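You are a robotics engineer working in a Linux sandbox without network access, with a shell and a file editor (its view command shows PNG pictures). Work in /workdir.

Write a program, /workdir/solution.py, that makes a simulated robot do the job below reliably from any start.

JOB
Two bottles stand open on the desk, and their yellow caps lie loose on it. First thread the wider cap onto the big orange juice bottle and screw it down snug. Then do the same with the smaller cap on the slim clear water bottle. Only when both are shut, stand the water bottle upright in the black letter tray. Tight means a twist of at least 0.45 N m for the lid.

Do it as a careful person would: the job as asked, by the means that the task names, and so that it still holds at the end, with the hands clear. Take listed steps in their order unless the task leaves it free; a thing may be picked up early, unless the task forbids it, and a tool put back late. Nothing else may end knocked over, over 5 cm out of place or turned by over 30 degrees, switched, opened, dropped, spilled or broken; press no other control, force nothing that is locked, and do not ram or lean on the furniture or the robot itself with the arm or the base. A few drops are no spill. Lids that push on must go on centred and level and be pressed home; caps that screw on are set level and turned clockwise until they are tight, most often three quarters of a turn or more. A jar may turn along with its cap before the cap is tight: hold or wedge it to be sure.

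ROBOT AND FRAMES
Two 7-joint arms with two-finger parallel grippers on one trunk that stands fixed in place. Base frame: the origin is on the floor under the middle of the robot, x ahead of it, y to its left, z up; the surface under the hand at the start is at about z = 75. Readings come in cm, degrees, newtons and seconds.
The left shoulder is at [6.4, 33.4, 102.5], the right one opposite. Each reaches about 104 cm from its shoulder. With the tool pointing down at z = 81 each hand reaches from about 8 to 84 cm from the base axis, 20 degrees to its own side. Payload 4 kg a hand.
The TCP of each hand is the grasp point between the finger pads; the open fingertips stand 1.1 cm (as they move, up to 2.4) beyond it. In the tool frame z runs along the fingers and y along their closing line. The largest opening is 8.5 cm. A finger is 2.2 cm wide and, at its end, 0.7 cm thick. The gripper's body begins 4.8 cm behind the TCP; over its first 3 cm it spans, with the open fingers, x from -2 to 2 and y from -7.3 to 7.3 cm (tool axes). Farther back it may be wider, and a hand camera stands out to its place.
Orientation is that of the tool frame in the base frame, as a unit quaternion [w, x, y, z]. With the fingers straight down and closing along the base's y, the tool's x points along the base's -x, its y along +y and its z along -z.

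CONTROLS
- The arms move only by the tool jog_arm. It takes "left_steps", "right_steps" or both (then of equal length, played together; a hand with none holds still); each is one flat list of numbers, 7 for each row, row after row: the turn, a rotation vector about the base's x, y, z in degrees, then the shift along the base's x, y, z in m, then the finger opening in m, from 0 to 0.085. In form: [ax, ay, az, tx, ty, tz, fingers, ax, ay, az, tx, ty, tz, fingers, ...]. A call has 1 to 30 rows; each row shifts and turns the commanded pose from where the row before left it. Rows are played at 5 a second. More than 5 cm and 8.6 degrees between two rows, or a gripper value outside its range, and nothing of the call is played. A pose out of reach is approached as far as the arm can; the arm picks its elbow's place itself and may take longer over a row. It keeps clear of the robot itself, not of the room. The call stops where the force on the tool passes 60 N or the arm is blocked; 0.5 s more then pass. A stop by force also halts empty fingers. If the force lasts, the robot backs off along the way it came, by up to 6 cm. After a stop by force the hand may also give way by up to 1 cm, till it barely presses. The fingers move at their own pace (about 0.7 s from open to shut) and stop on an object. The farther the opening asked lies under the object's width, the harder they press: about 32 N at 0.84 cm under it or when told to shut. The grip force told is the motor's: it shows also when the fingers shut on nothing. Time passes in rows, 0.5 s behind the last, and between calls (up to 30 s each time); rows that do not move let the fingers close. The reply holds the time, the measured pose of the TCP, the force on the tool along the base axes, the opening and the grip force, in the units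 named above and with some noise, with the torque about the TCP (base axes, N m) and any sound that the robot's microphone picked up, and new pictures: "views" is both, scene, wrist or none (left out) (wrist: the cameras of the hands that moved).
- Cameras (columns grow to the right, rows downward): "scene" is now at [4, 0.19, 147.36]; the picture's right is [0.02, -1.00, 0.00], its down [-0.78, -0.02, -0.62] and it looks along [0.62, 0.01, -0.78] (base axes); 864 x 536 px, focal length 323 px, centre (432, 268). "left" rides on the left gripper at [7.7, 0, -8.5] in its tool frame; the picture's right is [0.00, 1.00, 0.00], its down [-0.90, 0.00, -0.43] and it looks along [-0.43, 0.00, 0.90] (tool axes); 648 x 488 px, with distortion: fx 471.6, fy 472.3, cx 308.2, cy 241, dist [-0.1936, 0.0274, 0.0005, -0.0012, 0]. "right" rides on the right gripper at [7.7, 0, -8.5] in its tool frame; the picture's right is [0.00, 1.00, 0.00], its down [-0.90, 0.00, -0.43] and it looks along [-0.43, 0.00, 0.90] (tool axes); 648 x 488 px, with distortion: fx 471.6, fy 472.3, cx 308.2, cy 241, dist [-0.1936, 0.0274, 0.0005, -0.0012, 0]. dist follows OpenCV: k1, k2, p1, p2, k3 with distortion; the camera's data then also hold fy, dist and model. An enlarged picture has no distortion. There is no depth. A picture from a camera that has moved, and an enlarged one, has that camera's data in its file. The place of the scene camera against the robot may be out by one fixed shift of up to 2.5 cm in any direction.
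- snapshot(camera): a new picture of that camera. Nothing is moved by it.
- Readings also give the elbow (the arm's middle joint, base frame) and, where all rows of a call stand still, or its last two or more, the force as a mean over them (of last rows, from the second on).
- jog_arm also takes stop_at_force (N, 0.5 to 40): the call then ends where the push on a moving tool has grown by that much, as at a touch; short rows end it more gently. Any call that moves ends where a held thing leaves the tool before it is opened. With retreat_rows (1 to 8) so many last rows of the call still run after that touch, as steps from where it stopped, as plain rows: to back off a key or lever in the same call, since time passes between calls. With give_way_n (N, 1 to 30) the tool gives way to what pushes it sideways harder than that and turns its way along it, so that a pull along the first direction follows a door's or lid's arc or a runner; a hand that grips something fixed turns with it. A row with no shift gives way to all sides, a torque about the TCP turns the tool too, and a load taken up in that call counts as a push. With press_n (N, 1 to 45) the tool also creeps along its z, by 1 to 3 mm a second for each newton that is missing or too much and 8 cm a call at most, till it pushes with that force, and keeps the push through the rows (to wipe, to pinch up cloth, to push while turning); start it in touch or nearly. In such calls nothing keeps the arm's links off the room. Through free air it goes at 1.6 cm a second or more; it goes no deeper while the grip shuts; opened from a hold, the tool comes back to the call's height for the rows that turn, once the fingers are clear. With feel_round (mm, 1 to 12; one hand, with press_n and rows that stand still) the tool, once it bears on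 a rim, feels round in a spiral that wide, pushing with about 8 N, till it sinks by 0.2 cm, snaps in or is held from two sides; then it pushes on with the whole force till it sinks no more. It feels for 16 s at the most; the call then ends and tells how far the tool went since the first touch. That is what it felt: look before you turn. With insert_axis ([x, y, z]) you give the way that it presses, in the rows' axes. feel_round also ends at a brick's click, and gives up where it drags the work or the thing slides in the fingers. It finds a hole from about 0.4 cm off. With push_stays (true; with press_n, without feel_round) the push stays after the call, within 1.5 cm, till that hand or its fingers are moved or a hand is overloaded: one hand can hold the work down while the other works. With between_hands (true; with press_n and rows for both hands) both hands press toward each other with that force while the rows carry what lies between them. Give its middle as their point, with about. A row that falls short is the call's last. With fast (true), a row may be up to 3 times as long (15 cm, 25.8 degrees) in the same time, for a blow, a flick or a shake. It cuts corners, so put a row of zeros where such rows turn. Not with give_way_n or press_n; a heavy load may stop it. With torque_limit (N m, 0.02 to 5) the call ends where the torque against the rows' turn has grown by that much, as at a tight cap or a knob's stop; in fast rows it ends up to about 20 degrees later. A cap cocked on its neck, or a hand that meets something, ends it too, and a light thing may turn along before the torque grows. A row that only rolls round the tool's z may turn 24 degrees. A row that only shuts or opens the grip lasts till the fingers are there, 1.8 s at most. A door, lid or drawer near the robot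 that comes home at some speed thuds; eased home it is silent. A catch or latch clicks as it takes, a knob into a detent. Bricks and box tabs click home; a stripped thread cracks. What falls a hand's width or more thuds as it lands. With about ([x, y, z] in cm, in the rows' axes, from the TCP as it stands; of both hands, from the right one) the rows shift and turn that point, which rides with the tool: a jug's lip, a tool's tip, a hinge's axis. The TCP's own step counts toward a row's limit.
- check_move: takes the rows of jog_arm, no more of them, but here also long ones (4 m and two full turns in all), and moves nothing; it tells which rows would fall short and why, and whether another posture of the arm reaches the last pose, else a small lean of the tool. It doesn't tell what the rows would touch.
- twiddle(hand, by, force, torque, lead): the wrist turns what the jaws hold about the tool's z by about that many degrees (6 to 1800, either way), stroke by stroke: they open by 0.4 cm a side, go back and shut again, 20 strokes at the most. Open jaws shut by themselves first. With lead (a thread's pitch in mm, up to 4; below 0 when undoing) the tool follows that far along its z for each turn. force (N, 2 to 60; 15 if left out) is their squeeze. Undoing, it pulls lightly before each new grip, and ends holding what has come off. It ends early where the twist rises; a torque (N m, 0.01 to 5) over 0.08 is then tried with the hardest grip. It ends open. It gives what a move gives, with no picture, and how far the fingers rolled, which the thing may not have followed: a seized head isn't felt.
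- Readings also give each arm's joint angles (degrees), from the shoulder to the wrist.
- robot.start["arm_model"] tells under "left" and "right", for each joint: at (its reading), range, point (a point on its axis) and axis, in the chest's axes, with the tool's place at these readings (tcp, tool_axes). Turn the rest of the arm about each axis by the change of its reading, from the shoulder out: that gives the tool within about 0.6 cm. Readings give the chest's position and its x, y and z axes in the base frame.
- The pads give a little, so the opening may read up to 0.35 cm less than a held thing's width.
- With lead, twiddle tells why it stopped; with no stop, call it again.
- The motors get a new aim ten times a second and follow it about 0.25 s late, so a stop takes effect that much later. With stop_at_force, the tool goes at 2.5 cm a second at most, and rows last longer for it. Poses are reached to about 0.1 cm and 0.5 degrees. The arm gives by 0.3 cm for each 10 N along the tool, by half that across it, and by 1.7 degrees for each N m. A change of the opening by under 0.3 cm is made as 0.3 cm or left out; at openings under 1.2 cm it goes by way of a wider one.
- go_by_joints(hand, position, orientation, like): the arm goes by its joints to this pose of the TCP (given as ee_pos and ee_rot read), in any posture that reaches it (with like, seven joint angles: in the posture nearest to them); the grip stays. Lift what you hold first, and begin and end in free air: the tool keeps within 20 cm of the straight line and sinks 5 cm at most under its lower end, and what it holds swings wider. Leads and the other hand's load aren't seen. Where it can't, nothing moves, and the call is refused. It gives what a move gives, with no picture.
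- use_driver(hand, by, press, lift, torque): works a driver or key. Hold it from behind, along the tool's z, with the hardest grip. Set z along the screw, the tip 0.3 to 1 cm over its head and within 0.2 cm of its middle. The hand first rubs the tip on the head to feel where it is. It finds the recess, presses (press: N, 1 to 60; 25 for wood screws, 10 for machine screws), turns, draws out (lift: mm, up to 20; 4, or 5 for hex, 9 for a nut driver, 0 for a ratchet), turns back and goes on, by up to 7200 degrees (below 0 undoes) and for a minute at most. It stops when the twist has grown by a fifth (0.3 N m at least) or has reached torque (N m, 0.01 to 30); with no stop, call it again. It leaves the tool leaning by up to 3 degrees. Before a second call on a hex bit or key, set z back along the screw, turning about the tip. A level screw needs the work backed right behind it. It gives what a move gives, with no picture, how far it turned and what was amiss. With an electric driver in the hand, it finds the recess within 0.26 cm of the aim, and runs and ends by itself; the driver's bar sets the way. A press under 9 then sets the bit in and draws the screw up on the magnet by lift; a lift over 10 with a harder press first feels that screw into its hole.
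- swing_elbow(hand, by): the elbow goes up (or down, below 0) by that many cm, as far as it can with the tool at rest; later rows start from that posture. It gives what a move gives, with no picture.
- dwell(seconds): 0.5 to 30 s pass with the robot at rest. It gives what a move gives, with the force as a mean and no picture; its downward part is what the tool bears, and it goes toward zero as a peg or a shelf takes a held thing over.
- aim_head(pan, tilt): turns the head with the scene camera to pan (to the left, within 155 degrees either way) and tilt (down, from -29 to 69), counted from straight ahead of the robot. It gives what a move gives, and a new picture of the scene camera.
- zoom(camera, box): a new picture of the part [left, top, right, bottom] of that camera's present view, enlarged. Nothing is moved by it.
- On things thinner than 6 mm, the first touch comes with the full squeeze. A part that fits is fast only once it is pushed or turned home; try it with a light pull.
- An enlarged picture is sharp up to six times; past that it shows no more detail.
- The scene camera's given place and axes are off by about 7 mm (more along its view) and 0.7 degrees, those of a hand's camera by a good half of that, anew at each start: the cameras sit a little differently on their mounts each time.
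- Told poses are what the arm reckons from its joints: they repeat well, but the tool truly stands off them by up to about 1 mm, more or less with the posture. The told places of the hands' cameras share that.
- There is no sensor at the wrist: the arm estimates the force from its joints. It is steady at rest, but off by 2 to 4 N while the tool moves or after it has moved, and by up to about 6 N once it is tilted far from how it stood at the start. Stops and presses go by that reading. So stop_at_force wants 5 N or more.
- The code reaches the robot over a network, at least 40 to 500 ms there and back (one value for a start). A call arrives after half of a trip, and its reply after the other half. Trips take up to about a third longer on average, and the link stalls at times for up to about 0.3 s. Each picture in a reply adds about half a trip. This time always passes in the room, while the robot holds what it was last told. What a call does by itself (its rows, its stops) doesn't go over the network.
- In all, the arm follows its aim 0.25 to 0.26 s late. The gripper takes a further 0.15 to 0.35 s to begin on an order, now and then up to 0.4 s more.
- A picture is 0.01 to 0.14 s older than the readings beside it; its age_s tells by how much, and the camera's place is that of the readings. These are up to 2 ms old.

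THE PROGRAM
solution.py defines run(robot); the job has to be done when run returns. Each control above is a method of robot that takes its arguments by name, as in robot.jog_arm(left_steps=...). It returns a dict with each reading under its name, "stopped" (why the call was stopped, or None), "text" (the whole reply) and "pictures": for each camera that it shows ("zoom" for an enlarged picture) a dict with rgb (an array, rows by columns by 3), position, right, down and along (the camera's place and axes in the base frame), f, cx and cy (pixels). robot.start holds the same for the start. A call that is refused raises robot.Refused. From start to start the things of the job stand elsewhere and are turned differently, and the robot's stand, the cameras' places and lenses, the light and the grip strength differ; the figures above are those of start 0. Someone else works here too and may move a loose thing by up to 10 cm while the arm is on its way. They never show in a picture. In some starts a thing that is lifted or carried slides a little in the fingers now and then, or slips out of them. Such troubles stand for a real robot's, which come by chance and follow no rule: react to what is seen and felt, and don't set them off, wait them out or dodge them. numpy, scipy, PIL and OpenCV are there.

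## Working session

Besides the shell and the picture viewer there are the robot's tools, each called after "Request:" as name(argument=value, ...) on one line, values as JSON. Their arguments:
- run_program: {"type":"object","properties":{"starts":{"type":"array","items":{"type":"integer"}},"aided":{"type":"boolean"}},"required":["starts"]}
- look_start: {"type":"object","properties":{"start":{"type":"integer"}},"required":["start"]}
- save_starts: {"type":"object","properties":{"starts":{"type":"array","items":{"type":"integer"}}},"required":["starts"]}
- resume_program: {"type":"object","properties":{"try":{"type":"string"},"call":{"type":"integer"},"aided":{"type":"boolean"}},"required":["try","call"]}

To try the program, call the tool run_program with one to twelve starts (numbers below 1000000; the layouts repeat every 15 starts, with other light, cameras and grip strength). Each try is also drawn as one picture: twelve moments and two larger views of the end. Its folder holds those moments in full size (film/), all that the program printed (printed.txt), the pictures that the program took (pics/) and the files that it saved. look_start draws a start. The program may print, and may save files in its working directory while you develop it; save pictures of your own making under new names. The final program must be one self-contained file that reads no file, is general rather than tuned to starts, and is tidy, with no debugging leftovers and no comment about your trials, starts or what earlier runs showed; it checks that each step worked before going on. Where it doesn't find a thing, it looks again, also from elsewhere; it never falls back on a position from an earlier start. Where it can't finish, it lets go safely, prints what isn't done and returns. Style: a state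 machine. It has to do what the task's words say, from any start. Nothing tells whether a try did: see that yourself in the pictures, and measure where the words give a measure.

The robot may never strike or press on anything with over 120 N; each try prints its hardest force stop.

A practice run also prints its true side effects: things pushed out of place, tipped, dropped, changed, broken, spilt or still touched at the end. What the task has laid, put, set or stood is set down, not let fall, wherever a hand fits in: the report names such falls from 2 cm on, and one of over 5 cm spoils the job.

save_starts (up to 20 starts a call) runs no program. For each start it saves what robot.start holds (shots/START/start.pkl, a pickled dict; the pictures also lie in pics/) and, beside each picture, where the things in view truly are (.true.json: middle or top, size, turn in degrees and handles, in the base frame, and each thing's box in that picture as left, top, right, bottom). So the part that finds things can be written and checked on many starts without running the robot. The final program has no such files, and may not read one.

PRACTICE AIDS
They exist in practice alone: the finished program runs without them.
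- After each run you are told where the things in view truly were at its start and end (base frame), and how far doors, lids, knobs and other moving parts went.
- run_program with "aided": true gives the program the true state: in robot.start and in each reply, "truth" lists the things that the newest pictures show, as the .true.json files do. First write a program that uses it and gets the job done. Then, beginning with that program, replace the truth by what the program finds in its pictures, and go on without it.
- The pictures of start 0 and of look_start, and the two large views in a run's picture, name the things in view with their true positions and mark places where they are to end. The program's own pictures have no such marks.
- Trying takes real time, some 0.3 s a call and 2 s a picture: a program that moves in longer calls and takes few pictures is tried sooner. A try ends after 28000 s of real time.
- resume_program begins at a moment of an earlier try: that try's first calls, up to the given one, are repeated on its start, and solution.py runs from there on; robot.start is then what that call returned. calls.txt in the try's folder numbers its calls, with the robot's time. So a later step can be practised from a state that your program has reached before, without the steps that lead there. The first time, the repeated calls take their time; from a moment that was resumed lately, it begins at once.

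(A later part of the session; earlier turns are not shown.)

```bash
cd /workdir && cat src/d_motion.py src/e_job.py
```

```text
# ---------------------------------------------------------------- moving

STILL = np.zeros(3)
MOST_ROWS = 28


class Rig:
    """The robot with its latest readings."""

    def __init__(self, robot):
        self.robot, self.readings = robot, robot.start
        self.gains = {name: white_balance(picture["rgb"]) for name, picture in robot.start["pictures"].items()}

    def call(self, control, **arguments):
        """Runs a control and returns why it was stopped, or None."""
        self.readings = getattr(self.robot, control)(**arguments)
        return self.readings["stopped"]

    def view(self, camera, box=None):
        if box is None:
            return View(self.robot.snapshot(camera=camera)["pictures"][camera], self.gains[camera])
        return View(self.robot.zoom(camera=camera, box=[int(v) for v in box])["pictures"]["zoom"], self.gains[camera])


class Arm:
    def __init__(self, rig, side):
        self.rig, self.side = rig, side
        self.opening = OPEN
        self.way_out = []
        self.parked = False

    def reading(self, name):
        return np.array(self.rig.readings[f"{self.side}_{name}"], float)

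    @property
    def position(self):
        return self.reading("ee_pos")

    @property
    def rotation(self):
        return Rotation.from_quat(np.roll(self.reading("ee_rot"), -1)).as_matrix()

    @property
    def yaw(self):
        return bearing(self.rotation[:, 1]) - 90.0

    @property
    def gap(self):
        return float(self.reading("finger_gap"))

    @property
    def joints(self):
        return self.reading("joint angles")

    def view(self):
        return self.rig.view(self.side)

    def play(self, steps, **options):
        """Jogs by rows of (turn, shift) and returns why the call was stopped, or None."""
        rows = [[*turn, *(shift / 100.0), self.opening / 100.0] for turn, shift in steps]
        return self.rig.call("jog_arm", **{f"{self.side}_steps": np.ravel(rows).tolist()}, **options)

    def rest(self, rows, **options):
        return self.play([(STILL, STILL)] * rows, **options)

    def set_opening(self, opening):
        self.opening = opening
        self.rest(3)

    def move(self, position, rotation=None, pace=4.0, exact=False):
        """A straight move that starts and ends softly; pace is the longest step of a row."""
        for _ in range(2):
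            shift = position - self.position
            turn = STILL if rotation is None else Rotation.from_matrix(rotation @ self.rotation.T).as_rotvec(degrees=True)
            if np.linalg.norm(shift) < (0.08 if exact else 0.3) and np.linalg.norm(turn) < (0.5 if exact else 1.0):
                return
            rows = 1.5 * max(np.linalg.norm(shift) / pace, np.linalg.norm(turn) / 8.0)
            legs = 1 + int(rows / MOST_ROWS)
            ramp = np.linspace(0.0, 1.0, 2 + int(rows / legs))
            shares = np.diff(ramp * ramp * (3.0 - 2.0 * ramp)) / legs
            for _ in range(legs):
                stopped = self.play([(share * turn, share * shift) for share in shares] + [(STILL, STILL)] * 2)
                if stopped:
                    raise Trouble(stopped)
        if np.linalg.norm(position - self.position) > 0.5:
            raise Trouble(f"the {self.side} hand falls short of {position.round(1)}")

    def go_in(self, position, rotation=None, **options):
        """Moves on, noting the way back."""
        self.way_out.append((self.position, None if rotation is None else self.rotation))
        self.move(position, rotation, **options)

    def back_out(self):
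        while self.way_out:
            self.move(*self.way_out.pop())

    def lower(self, height, force=7.0):
        """Goes down slowly to height at most; True if it met something on the way."""
        depth = self.position[2] - height
        rows = min(MOST_ROWS, 1 + int(depth / 0.25))
        return bool(self.play([(STILL, -depth / rows * UP)] * rows + [(STILL, STILL)] * 2, stop_at_force=force))

    def roll(self, angle):
        """Turns the upright hand about its own axis, anticlockwise from above."""
        rows = 1 + int(abs(angle) / 20.0)
        stopped = self.play([(-self.rotation[:, 2] * angle / rows, STILL)] * rows + [(STILL, STILL)] * 2)
        if stopped:
            raise Trouble(stopped)

    def roll_to(self, yaw):
        """Turns the upright hand to yaw, the way round that its last joint allows."""
        last = -JOINT_SENSE[self.side][6] * self.joints[6]
        self.roll((last + yaw - self.yaw + 180.0) % 360.0 - 180.0 - last)

    def wind_to(self, angle):
        """Turns the upright hand till its last joint reads about angle."""
        if abs(angle - self.joints[6]) > 15.0:
            self.roll(-JOINT_SENSE[self.side][6] * (angle - self.joints[6]))

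    def travel(self, plan):
        position, rotation = plan.pose
        orientation = np.roll(Rotation.from_matrix(rotation).as_quat(), 1)
        stopped = self.rig.call("go_by_joints", hand=self.side, position=position.tolist(),
                                orientation=orientation.tolist(), like=plan.joints[0].tolist())
        self.parked = False
        if stopped:
            raise Trouble(stopped)


# ---------------------------------------------------------------- the job

CAP_GRIP = 2.47     # height of the TCP over the lower edge of a cap that it holds
MOST_SETBACKS = 10


class Job:
    """The state machine: each state is a method that returns the next one, or None at the end."""

    def __init__(self, robot):
        self.rig = Rig(robot)
        self.arms = {side: Arm(self.rig, side) for side in SHOULDER}
        self.left, self.right = self.arms["left"], self.arms["right"]
        self.juice, self.water = make_bottles()
        self.desk = Desk([self.juice, self.water, self.juice.cap, self.water.cap])
        self.bottle = self.juice
        self.stance = []
        self.juice_home = None
        self.unloaded_force = None
        self.stowed = False

    # -- getting about

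    def launch(self, plans):
        """Takes an arm to the start of the best of plans that it has a clear swing to."""
        for last_try in (False, True):
            for plan in sorted(plans[:40], key=self.effort):
                arm = self.arms[plan.side]
                other = self.right if arm is self.left else self.left
                sweep = body(arm.side, np.linspace(arm.joints, plan.joints[0], 16)[1:], OPEN)
                if (self.desk.clearance(*sweep).min() > 2.5
                        and room_between(sweep, body(other.side, other.joints, OPEN)).min() > 0.0):
                    try:
                        arm.travel(plan)
                    except self.rig.robot.Refused:
                        continue
                    return arm, plan
            if plans and not last_try:
                arm = self.arms[plans[0].side]
                arm.move(hover(arm.side, arm.position, arm.rotation, TRAVEL_HEIGHT + 10.0))
        raise Trouble("no clear way for the arm")

    def effort(self, plan):
        return 0.04 * np.abs(plan.joints[0] - self.arms[plan.side].joints).sum() - plan.merit

    def park(self, *arms):
        for arm in arms:
            if not arm.parked:
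                self.launch(park_plans(self.desk, arm.side))
                arm.parked = True

    def start(self, plans):
        """Clears the other arm away, then launches one of plans."""
        if not plans:
            raise Trouble("out of reach")
        side = plans[0].side
        self.park(*[arm for arm in self.arms.values() if arm.side != side])
        return self.launch([plan for plan in plans if plan.side == side])

    # -- looking

    def sought(self):
        return [self.juice, self.water] + [bottle.cap for bottle in (self.juice, self.water) if not bottle.capped]

    def scan(self):
        """Rough places of all things and of the tray, from the head's camera."""
        whole = self.rig.view("scene")
        self.desk.tray_xy, self.desk.tray_yaw = whole.find_tray() or (None, 0.0)
        tiles = []
        for x, y in itertools.product((36.0, 66.0), (-35.0, -3.0, 29.0)):
            column, row = whole.project(np.array([[x, y, DESK + 10.0]]))[0]
            half = np.array([1.0, 0.62]) * (150.0 if x < 50.0 else 115.0)
            middle = np.clip([column, row], half, np.array([whole.width, whole.height]) - half)
            tiles.append(self.rig.view("scene", np.concatenate([middle - half, middle + half])))
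        for thing in self.sought():
            sightings = [sighting for sighting in (tile.find(thing.mark) for tile in tiles) if sighting]
            thing.xy = max(sightings, key=lambda sighting: sighting.support).xy if sightings else None

    def look_at(self, xy, unsure, height=TRAVEL_HEIGHT):
        """Looks down at xy with a hand's camera and strikes what it shows well off the list unsure."""
        sides = ("right", "left") if xy[1] < 18.0 else ("left", "right")
        arm, _ = self.start(look_plans(self.desk, sides[0], xy, height) or look_plans(self.desk, sides[1], xy, height))
        view = arm.view()
        for thing in list(unsure):
            sighting = view.find(thing.mark)
            if sighting:
                thing.xy = sighting.xy
                if distance(view.origin, thing.xy) < 20.0 or distance(xy, thing.xy) < 4.0:
                    unsure.remove(thing)

    def sight(self, view, thing, tolerance):
        """Where view shows thing, which has to be about where it was."""
        sighting = view.find(thing.mark, near=thing.xy)
        if sighting is None:
            raise Trouble(f"the {thing.name} isn't to be seen")
        if distance(sighting.xy, thing.xy) > tolerance:
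            thing.xy = sighting.xy
            raise Trouble(f"the {thing.name} has moved")
        return sighting.xy

    def pinpoint(self, thing, tolerance):
        """Measures thing from over it, from two opposite sides, so that the camera's own errors cancel."""
        hand = self.right
        for _ in range(2):
            if np.linalg.norm(hand.position - at_height(thing.xy, PASSING_HEIGHT)) > 1.0:
                hand.move(at_height(thing.xy, PASSING_HEIGHT), attitude(hand.yaw))
            if abs(hand.joints[6]) < 30.0:
                hand.wind_to(math.copysign(70.0, hand.joints[6]))
            first = self.sight(hand.view(), thing, tolerance)
            hand.roll(math.copysign(180.0, -hand.joints[6]))
            thing.xy = (first + self.sight(hand.view(), thing, tolerance)) / 2.0
            if distance(thing.xy, hand.position) < 1.5:
                return

    # -- handling

    def carry(self, thing, goal, lift, floor=DESK):
        """Takes thing from above and sets it down at goal."""
        way = self.desk.route(thing, goal, tray=floor == DESK)
        arm, plan = self.start(carry_plans(self.desk, thing, way, lift) if way else [])
        rotation = plan.pose[1]
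        arm.set_opening(opening_for(thing))
        if isinstance(thing, Bottle):
            thing.xy = self.sight(arm.view(), thing, 2.5)
        point = grip_point(thing, thing.xy, rotation)
        arm.go_in(at_height(point, PASSING_HEIGHT))
        arm.go_in(point + 7.0 * UP)
        thing.xy = self.sight(arm.view(), thing, 2.0)
        point = grip_point(thing, thing.xy, rotation)
        arm.go_in(point + 3.0 * UP)
        self.grasp(arm, thing, point)
        arm.move(point + lift * UP, pace=1.0)
        for corner in way[1:]:
            arm.way_out = [(at_height(arm.position, PASSING_HEIGHT), None)]
            arm.move(grip_point(thing, corner, rotation) + lift * UP, pace=1.8)
        thing.xy = goal
        self.set_down(arm, thing, point[2] + floor - DESK)
        arm.way_out = [(hover(arm.side, arm.position, rotation), None), (at_height(arm.position, PASSING_HEIGHT), None)]
        arm.back_out()

    def grasp(self, arm, thing, point):
        arm.move(at_height(point, arm.position[2]), exact=True)
        arm.way_out.append((arm.position, None))
        if arm.lower(point[2], force=9.0) and arm.position[2] > point[2] + 0.3:
            raise Trouble(f"the fingers met something over the {thing.name}")
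        arm.set_opening(0.0)
        if abs(arm.gap - thing.width) > 0.45:
            raise Trouble(f"the fingers missed the {thing.name}")

    def set_down(self, arm, thing, height):
        if arm.position[2] > height + 2.5:
            arm.move(at_height(arm.position, height + 2.0), pace=1.0)
        arm.lower(height - 0.6)
        arm.set_opening(opening_for(thing))

    def bear_down(self, force):
        """The steadying hand presses its bottle onto the desk, which then helps to stop it from turning."""
        if self.unloaded_force is None:
            self.unloaded_force = self.left.reading("wrist_force")[2]
        self.left.rest(12, press_n=float(self.unloaded_force + force), insert_axis=[0, 0, -1], push_stays=True)

    def let_go_of_bottle(self):
        if self.unloaded_force is not None:
            self.left.rest(12, press_n=float(max(self.unloaded_force, 1.0)), insert_axis=[0, 0, -1])
            self.unloaded_force = None
        self.left.set_opening(OPEN)
        self.left.back_out()

    # -- states

    def survey(self):
        self.park(self.left, self.right)
        self.scan()
        unsure = self.sought()
        sweep = [np.array(xy) for xy in ((40.0, -30.0), (68.0, -30.0), (68.0, 0.0), (40.0, 0.0),
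                                         (40.0, 30.0), (68.0, 30.0), (40.0, -52.0), (68.0, -52.0))]
        while unsure:
            placed = [thing for thing in unsure if thing.xy is not None]
            if placed:
                thing = min(placed, key=lambda other: other.xy[1])
                expected = thing.xy
                self.look_at(expected, unsure)
                if thing in unsure and thing.xy is expected:
                    thing.xy = None
            elif sweep:
                self.look_at(sweep.pop(0), unsure, TRAVEL_HEIGHT + 10.0)
            else:
                raise Trouble(f"the {unsure[0].name} isn't on the desk")
        return self.choose

    def choose(self):
        if self.juice.tight and self.juice_home is not None:
            return self.put_back
        if self.water.tight:
            return self.stow
        self.bottle = bottle = self.water if self.juice.tight else self.juice
        self.stance = stances(self.desk, bottle, bottle.xy)
        if not self.stance:
            return self.bring_near
        if bottle.capped:
            return self.steady
        with_cap = [plan for plan in self.stance[:5] if len(self.ways_to_cap(bottle.cap.xy, plan.joints[-1])) >= 4]
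        if not with_cap:
            return self.lay_out_cap
        self.stance = with_cap
        return self.steady

    def ways_to_cap(self, cap_xy, holder_joints):
        return pick_yaws(self.desk, self.bottle.cap, cap_xy, self.bottle.xy, holder_spheres(holder_joints))

    def bring_near(self):
        bottle = self.bottle
        for spot in free_spots(self.desk, bottle, 7.0):
            if distance(spot, SHOULDER["right"]) > 60.0 or not stances(self.desk, bottle, spot):
                continue
            way = self.desk.route(bottle, spot)
            if way and carry_plans(self.desk, bottle, way, 1.2):
                if bottle is self.juice and self.juice_home is None:
                    self.juice_home = bottle.xy
                self.carry(bottle, spot, 1.2)
                return self.choose
        raise Trouble(f"no place to work on the {bottle.name}")

    def lay_out_cap(self):
        cap = self.bottle.cap
        for spot in free_spots(self.desk, cap, 9.0)[:40]:
            if len(self.ways_to_cap(spot, self.stance[0].joints[-1])) < 14:
                continue
            way = self.desk.route(cap, spot)
            for lift in (2.5, PASSING_HEIGHT - DESK - CAP_GRIP) if way else ():
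                if carry_plans(self.desk, cap, way, lift):
                    self.carry(cap, spot, lift)
                    return self.choose
        raise Trouble(f"the {cap.name} can't be reached")

    def steady(self):
        bottle, holder, hand = self.bottle, self.left, self.right
        self.start(capper_plans(self.desk, bottle, bottle.xy, holder_spheres(self.stance[0].joints[-1])))
        bottle.xy = self.sight(hand.view(), bottle, 2.5)
        hand.go_in(at_height(bottle.xy, PASSING_HEIGHT))
        self.pinpoint(bottle, 2.0)
        capper = body("right", hand.joints, OPEN)
        _, plan = self.launch([plan for plan in self.stance
                               if room_between(holder_spheres(plan.joints[-1]), capper)[0] > 1.0])
        for point in hold_way(bottle, bottle.xy, plan.yaw)[1:]:
            self.sight(hand.view(), bottle, 1.2)
            holder.go_in(point, plan.pose[1], pace=2.5, exact=point[2] == bottle.hold_height)
        holder.set_opening(bottle.hold_gap[1])
        if holder.gap > bottle.hold_gap[1] + 0.2:
            raise Trouble(f"the hand is too low on the {bottle.name}")
        holder.set_opening(0.0)
        if holder.gap < bottle.hold_gap[0]:
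            raise Trouble(f"the hand missed the {bottle.name}")
        self.bear_down(14.0 if bottle is self.juice else 20.0)
        self.pinpoint(bottle, 2.0)
        print("holder", holder.position, holder.gap)
        return self.fetch_cap

    def fetch_cap(self):
        cap, hand = self.bottle.cap, self.right
        hand.set_opening(opening_for(cap))
        self.pinpoint(cap, 14.0)
        yaws = self.ways_to_cap(cap.xy, self.left.joints)
        if not yaws:
            raise Trouble(f"the {cap.name} can't be reached")
        rotation = attitude(yaws[0])
        point = grip_point(cap, cap.xy, rotation)
        hand.roll_to(yaws[0])
        hand.move(at_height(point, PASSING_HEIGHT), rotation)
        hand.go_in(point + 6.0 * UP)
        self.sight(hand.view(), cap, 1.2)
        hand.move(point + 3.0 * UP, rotation, exact=True)
        self.grasp(hand, cap, point)
        hand.way_out = hand.way_out[:1]
        hand.move(at_height(point, PASSING_HEIGHT), pace=3.0)
        return self.seat_cap

    def seat_cap(self):
        bottle, hand = self.bottle, self.right
        seated = bottle.seat + CAP_GRIP
        hand.move(at_height(bottle.xy, PASSING_HEIGHT), pace=3.0)
        hand.wind_to(130.0)
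        hand.go_in(at_height(bottle.xy, seated + 2.0), attitude(hand.yaw), pace=1.5, exact=True)
        hand.lower(seated - 0.6)
        hand.rest(6, press_n=8)
        print("touch", round(hand.position[2] - seated, 2), self.left.position)
        if hand.position[2] > seated + 0.3:
            hand.rest(10, press_n=10, feel_round=5)
            print("felt", round(hand.position[2] - seated, 2), hand.position[:2] - bottle.xy)
        if abs(hand.position[2] - seated) > 0.3:
            raise Trouble(f"the {bottle.cap.name} doesn't sit on the neck")
        bottle.wear_cap()
        return self.screw_down

    def screw_down(self):
        bottle, hand = self.bottle, self.right
        total, stopped = 0.0, None
        while not stopped:
            rows = min(MOST_ROWS, int((hand.joints[6] + 165.0) / 8.0))
            if total > 900.0:
                raise Trouble(f"the {bottle.cap.name} doesn't get tight")
            if rows < 2:
                self.take_new_grip()
                continue
            before = hand.yaw
            stopped = hand.play([(-8.0 * UP, STILL)] * rows, press_n=8, torque_limit=0.3)
            total += (before - hand.yaw + 30.0) % 360.0 - 30.0
        print("turned", round(total), "z", round(hand.position[2] - bottle.seat - CAP_GRIP, 2), stopped[:80])
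        return self.tighten

    def take_new_grip(self):
        hand, cap = self.right, self.bottle.cap
        hand.set_opening(cap.width + 1.2)
        hand.wind_to(90.0)
        hand.set_opening(0.0)

    def tighten(self):
        bottle, hand = self.bottle, self.right
        if hand.joints[6] < -125.0:
            self.take_new_grip()
        twists = [0.0, 0.0]
        while len(twists) < 15 and sorted(twists)[-2] < bottle.twist:
            hand.play([(-1.0 * UP, STILL)] * 3)
            twists.append(hand.reading("wrist_torque")[2])
        print("twists", np.round(twists[2:], 2), "holder gap", self.left.gap, self.left.reading("wrist_force"))
        if sorted(twists)[-2] < 0.52:
            raise Trouble(f"the {bottle.cap.name} doesn't get tight")
        bottle.tight = True
        return self.let_go

    def let_go(self):
        self.right.set_opening(self.bottle.cap.width + 2.2)
        self.right.back_out()
        self.let_go_of_bottle()
        return self.choose

    def put_back(self):
        self.carry(self.juice, self.juice_home, 1.2)
        self.juice_home = None
        return self.choose

    def stow(self):
        self.carry(self.water, self.desk.tray_xy, TRAY_RIM + 1.5 - DESK, TRAY_FLOOR)
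        self.stowed = True
        self.park(self.left, self.right)
        return None

    def recover(self):
        self.right.set_opening(OPEN)
        self.right.back_out()
        self.park(self.right)
        self.let_go_of_bottle()
        return self.survey


def run(robot):
    job = Job(robot)
    state, setbacks = job.survey, 0
    while state is not None:
        try:
            print(f"[{job.rig.readings['clock']:.0f} s] {state.__name__}", *[t.xy.round(2) for t in job.desk.standing()])
            state = state()
        except (Trouble, robot.Refused) as trouble:
            print(f"{state.__name__}: {trouble}")
            setbacks += 1
            state = job.recover if setbacks <= 3 else None
```

```bash
cd /workdir && cat dev/spy.py dev/tp.py dev/build.sh dev/sub.py dev/vw.py dev/mont.py; ls runs; cat runs/017_start10/printed.txt | cut -c1-250
```

```text
# ---- dev only: log truth and calls
_run = run


class _Spy:
    def __init__(s, robot):
        s._r = robot; s.start = robot.start; s.Refused = robot.Refused; s._last = {}; s._n = 0; s._rd = robot.start
        s._log = open('log.txt', 'w'); s._note(robot.start)

    def _note(s, r):
        for t in r.get('truth') or []:
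            if t['name'][:5] == 'lette' and 'top' not in t: continue
            k = t['name'][:5] + (str(sorted(t['size'])[1]) if t['name'] == 'lid' else '')
            p = np.array(t.get('centre', t.get('top')), float); v = (p, t.get('yaw'), t.get('tilt'))
            o = s._last.get(k)
            if o is None or np.abs(o[0] - p).max() > 0.15 or abs((o[1] - v[1] + 180) % 360 - 180) > 3 or (v[2] is not None and abs(o[2] - v[2]) > 1):
                s._last[k] = v; m = f"      truth #{s._n} {k} {p.tolist()} yaw {v[1]} tilt {v[2]}"
                s._log.write(m + '\n')

    def __getattr__(s, name):
        f = getattr(s._r, name)

        def g(**k):
            r = f(**k); s._n += 1
            o = {a: b for a, b in k.items() if not a.endswith('_steps')}
            hs = [h for h in ('left', 'right') if h + '_steps' in k or k.get('hand') == h]
            m = f"#{s._n} {name} {o if name != 'go_by_joints' else np.round(k['like']).tolist()}"
            if 'clock' in r:
                s._rd = r; m += f" t={r['clock']:.1f}"
                for h in hs:
                    m += f" {h} n={len(k.get(h + '_steps', [])) // 7} p={r[h + '_ee_pos']} g={r[h + '_finger_gap']}/{r[h + '_grasp_force']} F={r[h + '_wrist_force']} Tz={r[h + '_wrist_torque'][2]} q={np.round(r[h + '_joint angles']).astype(int).tolist()}"
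                for h in ('left', 'right'):
                    if h not in hs: m += f" ({h[0]} {r[h + '_ee_pos']} {r[h + '_finger_gap']} Fz={r[h + '_wrist_force'][2]} Tz={r[h + '_wrist_torque'][2]})"
                ex = [l for l in r['text'].split('\n') if l and not l.startswith(('left', 'right', 'chest', 'head', 'clock', 'truth', 'stops so far'))]
                if ex: m += ' || ' + ' | '.join(ex)[:400]
            s._log.write(m + '\n'); s._note(r); s._log.flush()
            return r
        return g


def run(robot):
    import builtins
    spy = _Spy(robot)
    globals()['print'] = lambda *a: (builtins.print(*a), builtins.print('>>>', *a, file=spy._log))
    _run(spy)
import sys,pickle,json,time,numpy as np
exec(open('src/a_head.py').read()+open('src/c_geometry.py').read())
np.set_printoptions(precision=0,suppress=True,linewidth=170)
def layout(i):
    T={}
    for j in (i,i%15,i%15+15):
      if j<20:
        for c in ('scene','left','right'):
            for t in json.load(open(f'shots/{j}/pics/000_{c}.true.json'))['things']:
                if 'centre' in t: T[t['size'][0]]=np.array(t['centre'][:2])
                else: T['tray']=t
    T.setdefault(4.1,np.array([37,-29.]))
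    J,W=make_bottles(); J.xy,W.xy,J.cap.xy,W.cap.xy=T[8.2],T[6.4],T[4.1],T[3.2]
    d=Desk([J,W,J.cap,W.cap]); d.tray_xy=np.array(T['tray']['top'][:2]); d.tray_yaw=T['tray']['yaw']
    return d,J,W
if __name__=='__main__':
  for i in range(15):
    d,J,W=layout(i)
    for b in (J,W):
        t0=time.time(); st=stances(d,b,b.xy); o=f'{i} {b.name[:5]} {b.xy} '
        if not st:
            for xy in free_spots(d,b,7.0):
                if distance(xy,SHOULDER['right'])>60: continue
                st=stances(d,b,xy); way=st and d.route(b,xy); cp=way and carry_plans(d,b,way,1.2)
                if cp: o+=f'MOVE {xy} via{len(way)} {cp[0].side} pitch {np.degrees(np.arcsin(-cp[0].pose[1][2,2])):.0f} {cp[0].joints[0]} '; b.xy=xy; break
        for k,p in enumerate(st[:5]):
            y=pick_yaws(d,b.cap,b.cap.xy,b.xy,holder_spheres(p.joints[-1]))
            if y: break
        if st: print(o,k,'yaw',p.yaw,'m %.0f/%.0f'%(p.merit,st[0].merit),p.joints[-1],'pick',len(y),'t%.1f'%(time.time()-t0))
        else: print(o,'NONE')
        b.wear_cap()
    way=d.route(W,d.tray_xy,False); cp=carry_plans(d,W,way,8.0)
    print('    stow',len(way),cp and (cp[0].side,round(np.degrees(np.arcsin(-cp[0].pose[1][2,2]))),cp[0].joints[0]))
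#!/bin/sh
cd /workdir
cat src/a_head.py src/b_vision.py src/c_geometry.py src/d_motion.py src/e_job.py > solution.py
[ "$1" = final ] || cat dev/spy.py >> solution.py
python3 -c "import ast;ast.parse(open('solution.py').read())" && wc -l solution.py
def sub(f,*pairs):
    s=open('/workdir/'+f).read()
    for a,b in pairs:
        assert s.count(a)==1,(f,a,s.count(a)); s=s.replace(a,b)
    open('/workdir/'+f,'w').write(s)
def between(f,a,b,new):
    s=open('/workdir/'+f).read(); i=s.index(a); j=s.index(b,i) if b else len(s)
    open('/workdir/'+f,'w').write(s[:i]+new+s[j:])
import sys,json,numpy as np,cv2,glob,os
exec(open('/workdir/src/a_head.py').read()+open('/workdir/src/b_vision.py').read())
np.set_printoptions(precision=2,suppress=True,linewidth=170)
def pic(path):
    p=json.load(open(path[:-4]+'.json')); p['rgb']=cv2.imread(path)[...,::-1].copy(); return p
def view(path):
    cam=os.path.basename(path)[4:-4]; cam='scene' if cam=='zoom' else cam
    return View(pic(path),white_balance(pic(os.path.dirname(path)+f'/000_{cam}.png')['rgb']))
def overlay(v,mark,s,size=110,k=3):
    im=cv2.resize(np.clip(v.rgb,0,255).astype(np.uint8)[...,::-1],None,fx=k,fy=k,interpolation=cv2.INTER_CUBIC)
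    a=np.linspace(0,6.283,60)
    for z,c in((mark.low,(0,0,255)),(mark.high,(255,0,0))):
        P=v.project(np.stack([s.xy[0]+s.radius*np.cos(a),s.xy[1]+s.radius*np.sin(a),a*0+z],1))
        for p in P: cv2.circle(im,(int((p[0]+.5)*k),int((p[1]+.5)*k)),1,c,-1)
    c=(P.mean(0)*k).astype(int); im=cv2.copyMakeBorder(im,*[size*k]*4,cv2.BORDER_CONSTANT)
    return im[c[1]:c[1]+2*size*k,c[0]:c[0]+2*size*k]
import sys
from PIL import Image, ImageDraw
out,cols,w=sys.argv[1],int(sys.argv[2]),int(sys.argv[3]); fs=sys.argv[4:]
ims=[Image.open(f).convert('RGB') for f in fs]
ims=[im.resize((w,int(im.height*w/im.width)),Image.LANCZOS) for im in ims]
h=max(im.height for im in ims); rows=(len(ims)+cols-1)//cols
o=Image.new('RGB',(cols*w,rows*h))
for j,(im,f) in enumerate(zip(ims,fs)):
    ImageDraw.Draw(im).text((3,3),'/'.join(f.split('/')[-3::2]),fill=(255,0,0)); o.paste(im,(w*(j%cols),h*(j//cols)))
o.save(out)
002_start0
003_start0
004_start0
005_start0
006_start0
007_start0
008_start0
009_start0
010_start0
011_start0
012_start0
013_start0
014_start0
015_start0
016_start0
017_start10
017_start11
017_start13
017_start7
[0 s] survey
[21 s] choose [42.25 -6.29] [29.73  7.94] [ 36.65 -28.16] [34.35 -4.36]
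[21 s] steady [42.25 -6.29] [29.73  7.94] [ 36.65 -28.16] [34.35 -4.36]
holder [42.7  -6.67 91.04] 6.19
[67 s] fetch_cap [42.46 -6.66] [29.73  7.94] [ 36.65 -28.16] [34.35 -4.36]
[94 s] seat_cap [42.46 -6.66] [29.73  7.94] [ 36.95 -28.84] [34.35 -4.36]
touch -0.06 [42.74 -6.69 91.  ]
[104 s] screw_down [42.46 -6.66] [29.73  7.94] [34.35 -4.36]
turned 249 z -0.35 stopped in row 4 (right hand): the torque grew by the amount asked; the commande
[113 s] tighten [42.46 -6.66] [29.73  7.94] [34.35 -4.36]
twists [0.3  0.49 0.52 0.6  0.76 0.77] holder gap 6.19 [ 4.4  1.5 13.8]
[120 s] let_go [42.46 -6.66] [29.73  7.94] [34.35 -4.36]
let_go: the right hand falls short of [ 42.2  -6.3 111.1]
[128 s] recover [42.46 -6.66] [29.73  7.94] [34.35 -4.36]
[151 s] survey [42.46 -6.66] [29.73  7.94] [34.35 -4.36]
[171 s] choose [41.98 -7.08] [29.96  7.36] [34.39 -5.16]
[171 s] lay_out_cap [41.98 -7.08] [29.96  7.36] [34.39 -5.16]
lay_out_cap: no clear way for the arm
[179 s] recover [41.98 -7.08] [29.96  7.36] [34.39 -5.16]
[181 s] survey [41.98 -7.08] [29.96  7.36] [34.39 -5.16]
[190 s] choose [41.96 -7.09] [29.92  7.33] [34.38 -5.17]
[190 s] lay_out_cap [41.96 -7.09] [29.92  7.33] [34.38 -5.17]
lay_out_cap: no clear way for the arm
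[196 s] recover [41.96 -7.09] [29.92  7.33] [34.38 -5.17]
[199 s] survey [41.96 -7.09] [29.92  7.33] [34.38 -5.17]
[208 s] choose [41.97 -7.09] [30.03  7.3 ] [34.39 -5.17]
[208 s] lay_out_cap [41.97 -7.09] [30.03  7.3 ] [34.39 -5.17]
lay_out_cap: no clear way for the arm
```

```bash
cd /workdir && cut -c1-260 runs/017_start10/log.txt | head -120
```

```text
      truth #0 orang [42.8, -6.7, 85.4] yaw 164.0 tilt 0
      truth #0 water [30.4, 7.7, 85.6] yaw -71.0 tilt 0
      truth #0 lette [38.2, 39.5, 75.4] yaw 55.0 tilt None
      truth #0 lid3.2 [35.0, -5.0, 75.6] yaw 90.0 tilt 0
      truth #0 lid4.1 [37.0, -29.0, 75.7] yaw 90.0 tilt 0
>>> [0 s] survey
#1 go_by_joints [-110.0, 18.0, -88.0, 81.0, 18.0, 98.0, 159.0] t=5.3 left n=0 p=[30.0, 58.0, 116.04] g=8.51/0.0 F=[1.8, 1.7, 0.3] Tz=0.12 q=[-105, 20, -85, 79, 20, 98, 159] (r [35.73, -11.57, 115.19] 8.51 Fz=-0.4 Tz=-0.02)
#2 go_by_joints [70.0, -18.0, 92.0, 81.0, 18.0, 98.0, 159.0] t=9.9 right n=0 p=[29.99, -58.02, 116.01] g=8.51/0.1 F=[1.2, -1.9, -0.6] Tz=-0.19 q=[65, -20, 86, 83, 20, 98, 159] (l [30.02, 58.03, 116.01] 8.51 Fz=0.1 Tz=0.0)
#3 snapshot {'camera': 'scene'}
#4 zoom {'camera': 'scene', 'box': [534, 249, 834, 435]}
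#5 zoom {'camera': 'scene', 'box': [346, 214, 646, 400]}
#6 zoom {'camera': 'scene', 'box': [177, 182, 477, 368]}
#7 zoom {'camera': 'scene', 'box': [549, 140, 779, 282]}
#8 zoom {'camera': 'scene', 'box': [397, 117, 627, 259]}
#9 zoom {'camera': 'scene', 'box': [258, 96, 488, 238]}
#10 go_by_joints [12.0, -4.0, 0.0, 98.0, -0.0, 85.0, 140.0] t=16.1 right n=0 p=[33.97, -27.14, 111.04] g=8.51/0.0 F=[0.2, -3.4, 0.6] Tz=-0.12 q=[17, -4, 5, 99, 0, 85, 140] (l [30.02, 58.03, 116.01] 8.51 Fz=-0.3 Tz=0.0)
#11 snapshot {'camera': 'right'}
#12 go_by_joints [38.0, 16.0, -0.0, 77.0, -0.0, 88.0, 142.0] t=18.4 right n=0 p=[39.56, -6.59, 110.97] g=8.51/0.0 F=[-0.1, -2.3, -0.4] Tz=-0.03 q=[36, 16, -2, 76, 1, 88, 141] (l [30.01, 58.03, 116.02] 8.51 Fz=0.8 Tz=0.04)
#13 snapshot {'camera': 'right'}
#14 go_by_joints [62.0, 19.0, -0.0, 72.0, -0.0, 89.0, 142.0] t=20.6 right n=0 p=[27.22, 6.39, 110.98] g=8.51/0.1 F=[-0.9, -3.4, -0.5] Tz=-0.13 q=[63, 18, 2, 73, -1, 89, 143] (l [30.01, 58.03, 116.02] 8.51 Fz=1.0 Tz=0.05)
#15 snapshot {'camera': 'right'}
>>> [21 s] choose [42.25 -6.29] [29.73  7.94] [ 36.65 -28.16] [34.35 -4.36]
>>> [21 s] steady [42.25 -6.29] [29.73  7.94] [ 36.65 -28.16] [34.35 -4.36]
#16 go_by_joints [36.0, 19.0, -0.0, 72.0, -0.0, 89.0, -90.0] t=33.9 right n=0 p=[42.23, -6.27, 111.06] g=8.51/0.1 F=[-0.1, -2.1, 0.3] Tz=-0.02 q=[37, 19, 2, 72, -1, 89, -89] (l [30.02, 58.03, 116.01] 8.51 Fz=0.7 Tz=0.05)
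#17 snapshot {'camera': 'right'}
#18 jog_arm {} t=35.5 right n=5 p=[42.62, -7.08, 103.41] g=8.51/0.1 F=[1.4, -2.6, -0.1] Tz=-0.04 q=[36, 20, 2, 84, -1, 76, -88] (l [30.02, 58.03, 116.01] 8.51 Fz=0.7 Tz=0.07)
#19 snapshot {'camera': 'right'}
#20 jog_arm {} t=39.2 right n=12 p=[42.63, -7.09, 103.42] g=8.51/0.1 F=[-1.0, -2.2, 0.8] Tz=0.0 q=[-6, 40, -78, 83, 39, 88, 57] (l [30.02, 58.03, 116.01] 8.51 Fz=0.2 Tz=-0.01)
#21 snapshot {'camera': 'right'}
#22 go_by_joints [-20.0, 41.0, -22.0, 89.0, -57.0, 90.0, -52.0] t=50.6 left n=0 p=[47.5, 9.86, 108.98] g=8.51/0.1 F=[0.3, 0.2, -3.2] Tz=0.0 q=[-20, 41, -22, 89, -56, 90, -52] (r [42.63, -7.09, 103.43] 8.51 Fz=0.2 Tz=-0.03)
#23 snapshot {'camera': 'right'}
#24 jog_arm {} t=53.7 left n=12 p=[44.78, 0.11, 96.51] g=8.51/0.0 F=[-0.1, 1.8, -4.0] Tz=0.1 q=[-10, 53, -23, 99, -62, 72, -36] (r [42.63, -7.09, 103.43] 8.51 Fz=0.6 Tz=-0.05)
#25 snapshot {'camera': 'right'}
#26 jog_arm {} t=55.8 left n=7 p=[42.67, -6.64, 93.49] g=8.51/0.0 F=[-0.3, 1.1, 0.2] Tz=-0.04 q=[-3, 56, -26, 100, -68, 64, -31] (r [42.63, -7.09, 103.43] 8.51 Fz=0.6 Tz=-0.05)
#27 snapshot {'camera': 'right'}
#28 jog_arm {} t=57.2 left n=4 p=[42.68, -6.64, 91.0] g=8.51/0.0 F=[1.2, -1.7, -0.5] Tz=-0.33 q=[-3, 59, -25, 100, -68, 63, -30] (r [42.63, -7.09, 103.43] 8.51 Fz=0.6 Tz=-0.06)
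#29 jog_arm {} t=58.8 left n=3 p=[42.68, -6.64, 91.0] g=7.85/0.1 F=[1.1, -1.7, -0.7] Tz=-0.31 q=[-3, 59, -25, 100, -68, 63, -30] (r [42.63, -7.09, 103.43] 8.51 Fz=0.6 Tz=-0.05)
#30 jog_arm {} t=60.6 left n=3 p=[42.67, -6.64, 91.06] g=6.19/32.7 F=[1.7, -2.0, -0.6] Tz=-0.32 q=[-3, 59, -25, 100, -68, 63, -30] (r [42.63, -7.09, 103.43] 8.51 Fz=0.6 Tz=-0.05)
      truth #30 orang [42.6, -6.7, 85.4] yaw 163.0 tilt 0
#31 jog_arm {'press_n': 13.4, 'insert_axis': [0, 0, -1], 'push_stays': True} t=63.5 left n=12 p=[42.67, -6.67, 91.05] g=6.19/32.2 F=[3.9, 0.4, 13.1] Tz=-0.39 q=[-3, 60, -25, 100, -68, 63, -29] (r [42.61, -7.08, 103.43] 8.51 Fz=0.7 Tz=-0.05)
#32 snapshot {'camera': 'right'}
#33 jog_arm {} t=67.0 right n=12 p=[42.63, -7.08, 103.49] g=8.51/0.1 F=[0.9, -1.6, 0.0] Tz=-0.09 q=[77, 30, 68, 86, -28, 82, -61] (l [42.7, -6.67, 91.04] 6.19 Fz=13.9 Tz=-0.33)
#34 snapshot {'camera': 'right'}
>>> holder [42.7  -6.67 91.04] 6.19
>>> [67 s] fetch_cap [42.46 -6.66] [29.73  7.94] [ 36.65 -28.16] [34.35 -4.36]
#35 jog_arm {} t=68.8 right n=3 p=[42.62, -7.08, 103.5] g=6.25/0.1 F=[0.8, -1.9, 0.0] Tz=-0.09 q=[77, 30, 68, 86, -28, 82, -61] (l [42.7, -6.67, 91.04] 6.19 Fz=14.1 Tz=-0.27)
#36 jog_arm {} t=71.6 right n=11 p=[36.65, -28.15, 103.45] g=6.25/0.0 F=[-0.1, -1.1, -1.7] Tz=-0.08 q=[94, 1, 88, 109, -1, 71, -59] (l [42.7, -6.67, 91.04] 6.19 Fz=13.9 Tz=-0.21)
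#37 snapshot {'camera': 'right'}
#38 jog_arm {} t=75.9 right n=12 p=[36.63, -28.14, 103.48] g=6.25/0.0 F=[1.4, -3.5, 0.3] Tz=0.0 q=[86, 0, 79, 109, 0, 71, 119] (l [42.66, -6.67, 91.05] 6.19 Fz=13.2 Tz=-0.29)
#39 snapshot {'camera': 'right'}
#40 jog_arm {} t=77.7 right n=4 p=[36.7, -28.11, 103.49] g=6.19/0.2 F=[0.6, -2.6, -0.4] Tz=-0.09 q=[85, 0, 77, 109, 1, 71, 152] (l [42.66, -6.68, 91.05] 6.19 Fz=13.1 Tz=-0.27)
#41 jog_arm {} t=78.8 right n=3 p=[36.91, -28.9, 103.44] g=6.25/0.1 F=[0.9, -2.4, -1.4] Tz=-0.12 q=[82, 2, 79, 108, -2, 71, 157] (l [42.66, -6.68, 91.05] 6.19 Fz=13.4 Tz=-0.25)
#42 jog_arm {} t=81.4 right n=10 p=[36.92, -28.76, 83.47] g=6.25/0.2 F=[0.6, -2.3, 0.4] Tz=-0.07 q=[30, 23, 30, 129, -21, 33, 176] (l [42.66, -6.68, 91.05] 6.19 Fz=13.0 Tz=-0.19)
#43 snapshot {'camera': 'right'}
#44 jog_arm {} t=82.9 right n=4 p=[36.99, -28.91, 80.53] g=6.25/0.1 F=[-0.5, -1.7, -1.4] Tz=0.1 q=[23, 27, 21, 131, -23, 26, 176] (l [42.66, -6.68, 91.05] 6.19 Fz=13.1 Tz=-0.15)
#45 jog_arm {} t=84.0 right n=3 p=[36.98, -28.83, 80.43] g=6.25/0.1 F=[0.5, -2.7, -1.8] Tz=0.07 q=[22, 27, 19, 131, -21, 25, 175] (l [42.66, -6.68, 91.05] 6.19 Fz=13.2 Tz=-0.26)
#46 jog_arm {'stop_at_force': 9.0} t=87.5 right n=14 p=[36.95, -28.81, 77.4] g=6.19/0.0 F=[1.3, -1.9, 0.1] Tz=-0.07 q=[9, 32, 1, 131, -1, 18, 153] (l [42.68, -6.68, 91.04] 6.19 Fz=13.5 Tz=-0.25)
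#47 jog_arm {} t=89.8 right n=3 p=[36.95, -28.81, 77.45] g=4.03/32.5 F=[1.9, -0.9, -1.3] Tz=-0.03 q=[8, 31, 1, 131, -1, 18, 154] (l [42.7, -6.68, 91.04] 6.19 Fz=13.7 Tz=-0.43)
#48 jog_arm {} t=93.5 right n=16 p=[36.96, -28.85, 103.45] g=4.03/32.7 F=[1.5, -1.4, -1.6] Tz=-0.16 q=[8, 2, 1, 107, 0, 71, 153] (l [42.69, -6.68, 91.04] 6.19 Fz=13.7 Tz=-0.35)
      truth #48 lid4.1 [37.1, -29.0, 101.8] yaw 90.0 tilt 0
>>> [94 s] seat_cap [42.46 -6.66] [29.73  7.94] [ 36.95 -28.84] [34.35 -4.36]
#49 jog_arm {} t=96.9 right n=14 p=[42.44, -6.66, 103.55] g=4.03/32.8 F=[0.9, -4.0, -1.5] Tz=-0.15 q=[31, 20, -7, 84, 3, 76, 122] (l [42.69, -6.69, 91.04] 6.19 Fz=13.9 Tz=-0.26)
      truth #49 lid4.1 [42.6, -6.8, 101.9] yaw 90.0 tilt 0
#50 jog_arm {} t=98.8 right n=7 p=[42.49, -6.59, 99.42] g=4.03/32.8 F=[0.3, -1.7, 0.1] Tz=-0.06 q=[30, 22, -8, 89, 3, 69, 121] (l [42.69, -6.69, 91.04] 6.19 Fz=13.8 Tz=-0.22)
      truth #50 lid4.1 [42.7, -6.8, 97.7] yaw 90.0 tilt 0
#51 jog_arm {} t=100.0 right n=3 p=[42.46, -6.66, 99.44] g=4.03/32.3 F=[-0.7, -2.5, -0.6] Tz=-0.06 q=[30, 22, -8, 89, 3, 69, 122] (l [42.69, -6.69, 91.04] 6.19 Fz=13.7 Tz=-0.34)
#52 jog_arm {'stop_at_force': 7.0} t=102.6 right n=13 p=[42.43, -6.64, 97.39] g=4.03/32.2 F=[0.8, -2.1, 1.4] Tz=-0.13 q=[30, 23, -8, 91, 3, 66, 122] (l [42.69, -6.67, 91.04] 6.19 Fz=12.9 Tz=-0.38) || stopped in row 10 (right hand): the force on the tool change
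      truth #52 lid4.1 [42.6, -6.8, 95.7] yaw 90.0 tilt 0
#53 jog_arm {'press_n': 8} t=104.3 right n=6 p=[42.48, -6.63, 97.38] g=4.03/32.4 F=[0.9, -3.1, 8.4] Tz=-0.04 q=[30, 23, -8, 91, 3, 66, 122] (l [42.74, -6.69, 91.0] 6.19 Fz=12.9 Tz=-0.35)
>>> touch -0.06 [42.74 -6.69 91.  ]
>>> [104 s] screw_down [42.46 -6.66] [29.73  7.94] [34.35 -4.36]
#54 jog_arm {'press_n': 8, 'torque_limit': 0.3} t=111.2 right n=28 p=[42.65, -6.82, 97.13] g=4.03/33.1 F=[1.7, -3.8, 6.0] Tz=-0.11 q=[61, 25, 38, 93, -16, 66, -84] (l [42.69, -6.69, 91.01] 6.19 Fz=11.6 Tz=-0.56)
      truth #54 lid4.1 [42.6, -6.7, 95.5] yaw -134.0 tilt 0
#55 jog_arm {'press_n': 8, 'torque_limit': 0.3} t=112.8 right n=10 p=[42.61, -6.83, 97.09] g=4.03/32.3 F=[0.4, -2.5, 0.0] Tz=-0.26 q=[65, 26, 44, 93, -19, 68, -106] (l [42.71, -6.68, 91.0] 6.19 Fz=13.6 Tz=-0.39) || stopped in row 4 (right hand): the torque gre
      truth #55 lid4.1 [42.6, -6.7, 95.4] yaw -159.0 tilt 0
>>> turned 249 z -0.35 stopped in row 4 (right hand): the torque grew by the amount asked; the commande
>>> [113 s] tighten [42.46 -6.66] [29.73  7.94] [34.35 -4.36]
#56 jog_arm {} t=113.9 right n=3 p=[42.6, -6.87, 97.09] g=4.03/32.6 F=[-0.8, -3.7, 0.0] Tz=0.3 q=[65, 26, 44, 93, -19, 68, -108] (l [42.7, -6.72, 91.0] 6.19 Fz=13.7 Tz=-0.61)
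#57 jog_arm {} t=115.1 right n=3 p=[42.6, -6.87, 97.09] g=4.03/32.9 F=[-1.1, -3.9, -1.3] Tz=0.49 q=[66, 27, 45, 93, -20, 68, -111] (l [42.7, -6.72, 91.0] 6.19 Fz=13.9 Tz=-0.64)
      truth #57 lid4.1 [42.6, -6.8, 95.4] yaw -164.0 tilt 0
#58 jog_arm {} t=116.2 right n=3 p=[42.58, -6.86, 97.08] g=4.03/33.0 F=[-3.0, -4.2, 1.2] Tz=0.52 q=[66, 27, 45, 93, -20, 68, -113] (l [42.69, -6.72, 91.0] 6.19 Fz=13.8 Tz=-0.65)
#59 jog_arm {} t=117.4 right n=3 p=[42.56, -6.86, 97.08] g=4.03/32.5 F=[-1.4, -4.9, -1.2] Tz=0.6 q=[67, 27, 46, 93, -20, 68, -116] (l [42.67, -6.71, 91.02] 6.19 Fz=13.9 Tz=-0.81)
      truth #59 lid4.1 [42.6, -6.8, 95.4] yaw -170.0 tilt 0
#60 jog_arm {} t=118.6 right n=3 p=[42.54, -6.85, 97.08] g=4.03/33.0 F=[-0.6, -4.4, -0.6] Tz=0.76 q=[67, 27, 47, 93, -20, 68, -118] (l [42.67, -6.71, 91.02] 6.19 Fz=14.0 Tz=-0.89)
#61 jog_arm {} t=119.7 right n=3 p=[42.52, -6.86, 97.07] g=4.03/33.3 F=[-2.7, -3.4, 0.8] Tz=0.77 q=[68, 28, 48, 93, -21, 68, -121] (l [42.64, -6.72, 91.02] 6.19 Fz=13.8 Tz=-0.97)
      truth #61 lid4.1 [42.6, -6.8, 95.4] yaw -175.0 tilt 0
>>> twists [0.3  0.49 0.52 0.6  0.76 0.77] holder gap 6.19 [ 4.4  1.5 13.8]
>>> [120 s] let_go [42.46 -6.66] [29.73  7.94] [34.35 -4.36]
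#62 jog_arm {} t=121.3 right n=3 p=[42.61, -6.81, 97.09] g=6.25/0.2 F=[-0.1, -3.3, -0.6] Tz=-0.14 q=[68, 28, 48, 93, -21, 68, -122] (l [42.63, -6.7, 91.03] 6.19 Fz=13.7 Tz=-0.45)
#63 jog_arm {} t=126.0 right n=20 p=[42.4, -6.9, 103.35] g=6.25/0.0 F=[0.6, -1.8, 0.1] Tz=-0.11 q=[77, 64, 119, 86, -63, 118, -175] (l [42.63, -6.7, 91.03] 6.19 Fz=13.6 Tz=-0.33)
#64 jog_arm {} t=126.8 right n=3 p=[42.4, -6.9, 103.36] g=6.25/0.1 F=[0.8, -1.6, 0.3] Tz=-0.1 q=[77, 64, 119, 86, -63, 118, -175] (l [42.63, -6.7, 91.03] 6.19 Fz=13.7 Tz=-0.39)
#65 jog_arm {} t=127.5 right n=5 p=[42.34, -7.05, 104.28] g=6.25/0.1 F=[1.5, -2.8, -1.1] Tz=-0.13 q=[76, 64, 119, 85, -63, 118, -176] (l [42.63, -6.7, 91.03] 6.19 Fz=14.2 Tz=-0.34)
#66 jog_arm {} t=128.3 right n=5 p=[42.27, -7.18, 105.07] g=6.25/0.1 F=[1.8, -2.1, 0.2] Tz=-0.23 q=[77, 62, 120, 85, -62, 118, -175] (l [42.63, -6.7, 91.03] 6.19 Fz=13.5 Tz=-0.34)
>>> let_go: the right hand falls short of [ 42.2  -6.3 111.1]
>>> [128 s] recover [42.46 -6.66] [29.73  7.94] [34.35 -4.36]
#67 jog_arm {} t=129.8 right n=3 p=[42.24, -7.17, 105.09] g=8.51/0.0 F=[1.8, -1.9, 0.1] Tz=-0.24 q=[77, 62, 120, 85, -62, 118, -175] (l [42.63, -6.71, 91.03] 6.19 Fz=13.5 Tz=-0.35)
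#68 go_by_joints [-163.0, -18.0, -92.0, 81.0, -18.0, 98.0, -157.0] t=141.4 right n=0 p=[29.95, -57.96, 116.02] g=8.51/0.1 F=[1.7, -2.5, 0.9] Tz=0.01 q=[-167, -21, -89, 80, -21, 100, -151] (l [42.62, -6.71, 91.03] 6.19 Fz=14.0 Tz=-0.4)
#69 jog_arm {'press_n': 1.0, 'insert_axis': [0, 0, -1]} t=144.3 left n=12 p=[42.61, -6.71, 91.05] g=6.19/31.5 F=[3.0, -0.4, -0.1] Tz=-0.33 q=[-3, 60, -25, 100, -68, 63, -29] (r [29.97, -57.98, 116.01] 8.51 Fz=1.1 Tz=0.01)
#70 jog_arm {} t=146.1 left n=3 p=[42.63, -6.64, 90.85] g=8.51/0.0 F=[-0.9, -0.2, -3.2] Tz=0.16 q=[-3, 59, -25, 100, -68, 63, -30] (r [29.97, -57.97, 116.01] 8.51 Fz=1.0 Tz=0.01)
#71 jog_arm {} t=147.3 left n=3 p=[42.72, -6.62, 93.48] g=8.51/0.1 F=[-0.9, -0.8, -1.2] Tz=0.04 q=[-3, 57, -26, 100, -68, 64, -31] (r [29.97, -57.97, 116.01] 8.51 Fz=0.3 Tz=0.05)
#72 jog_arm {} t=148.8 left n=5 p=[44.73, 0.12, 96.52] g=8.51/0.1 F=[1.4, 0.7, -2.5] Tz=0.03 q=[-10, 52, -23, 99, -62, 72, -36] (r [29.97, -57.97, 116.01] 8.51 Fz=0.6 Tz=0.03)
#73 jog_arm {} t=151.2 left n=9 p=[47.47, 9.82, 108.97] g=8.51/0.0 F=[-0.1, 0.0, -3.1] Tz=-0.16 q=[-20, 42, -22, 89, -57, 90, -52] (r [29.97, -57.97, 116.01] 8.51 Fz=-0.1 Tz=0.02)
>>> [151 s] survey [42.46 -6.66] [29.73  7.94] [34.35 -4.36]
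#74 go_by_joints [17.0, 18.0, 88.0, 81.0, -18.0, 98.0, -157.0] t=157.4 left n=0 p=[29.97, 58.0, 115.98] g=8.51/0.0 F=[1.2, -0.3, -0.3] Tz=-0.02 q=[23, 16, 93, 83, -16, 98, -158] (r [29.97, -57.97, 116.01] 8.51 Fz=-0.7 Tz=-0.1)
#75 snapshot {'camera': 'scene'}
#76 zoom {'camera': 'scene', 'box': [534, 249, 834, 435]}
#77 zoom {'camera': 'scene', 'box': [346, 214, 646, 400]}
#78 zoom {'camera': 'scene', 'box': [177, 182, 477, 368]}
#79 zoom {'camera': 'scene', 'box': [549, 140, 779, 282]}
#80 zoom {'camera': 'scene', 'box': [397, 117, 627, 259]}
#81 zoom {'camera': 'scene', 'box': [258, 96, 488, 238]}
#82 go_by_joints [32.0, 15.0, -0.0, 77.0, 0.0, 88.0, -142.0] t=168.7 right n=0 p=[41.78, -10.46, 110.99] g=8.51/0.1 F=[-0.5, -2.0, -1.3] Tz=-0.08 q=[32, 15, 0, 77, 0, 88, -142] (l [29.99, 57.99, 115.97] 8.51 Fz=-0.2 Tz=-0.02)
#83 snapshot {'camera': 'right'}
#84 go_by_joints [56.0, 19.0, -0.0, 72.0, 0.0, 89.0, -142.0] t=170.8 right n=0 p=[31.13, 4.05, 111.01] g=8.51/0.1 F=[0.6, -2.7, -1.1] Tz=-0.17 q=[56, 18, 0, 72, 0, 89, -142] (l [29.98, 57.99, 115.97] 8.51 Fz=0.1 Tz=-0.04)
#85 snapshot {'camera': 'right'}
>>> [171 s] choose [41.98 -7.08] [29.96  7.36] [34.39 -5.16]
>>> [171 s] lay_out_cap [41.98 -7.08] [29.96  7.36] [34.39 -5.16]
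#86 go_by_joints [17.0, 18.0, 88.0, 81.0, -18.0, 98.0, -157.0] t=177.6 right n=0 p=[29.93, -58.02, 115.98] g=8.51/0.1 F=[1.7, -3.6, -0.9] Tz=-0.04 q=[22, 15, 92, 82, -16, 98, -158] (l [29.99, 57.98, 115.97] 8.51 Fz=0.1 Tz=-0.13)
#87 jog_arm {} t=178.9 left n=4 p=[29.98, 57.99, 121.03] g=8.51/0.1 F=[0.8, 1.2, -0.9] Tz=0.06 q=[18, 16, 90, 72, -16, 107, -158] (r [29.96, -58.01, 115.98] 8.51 Fz=-0.2 Tz=0.0)
>>> lay_out_cap: no clear way for the arm
```

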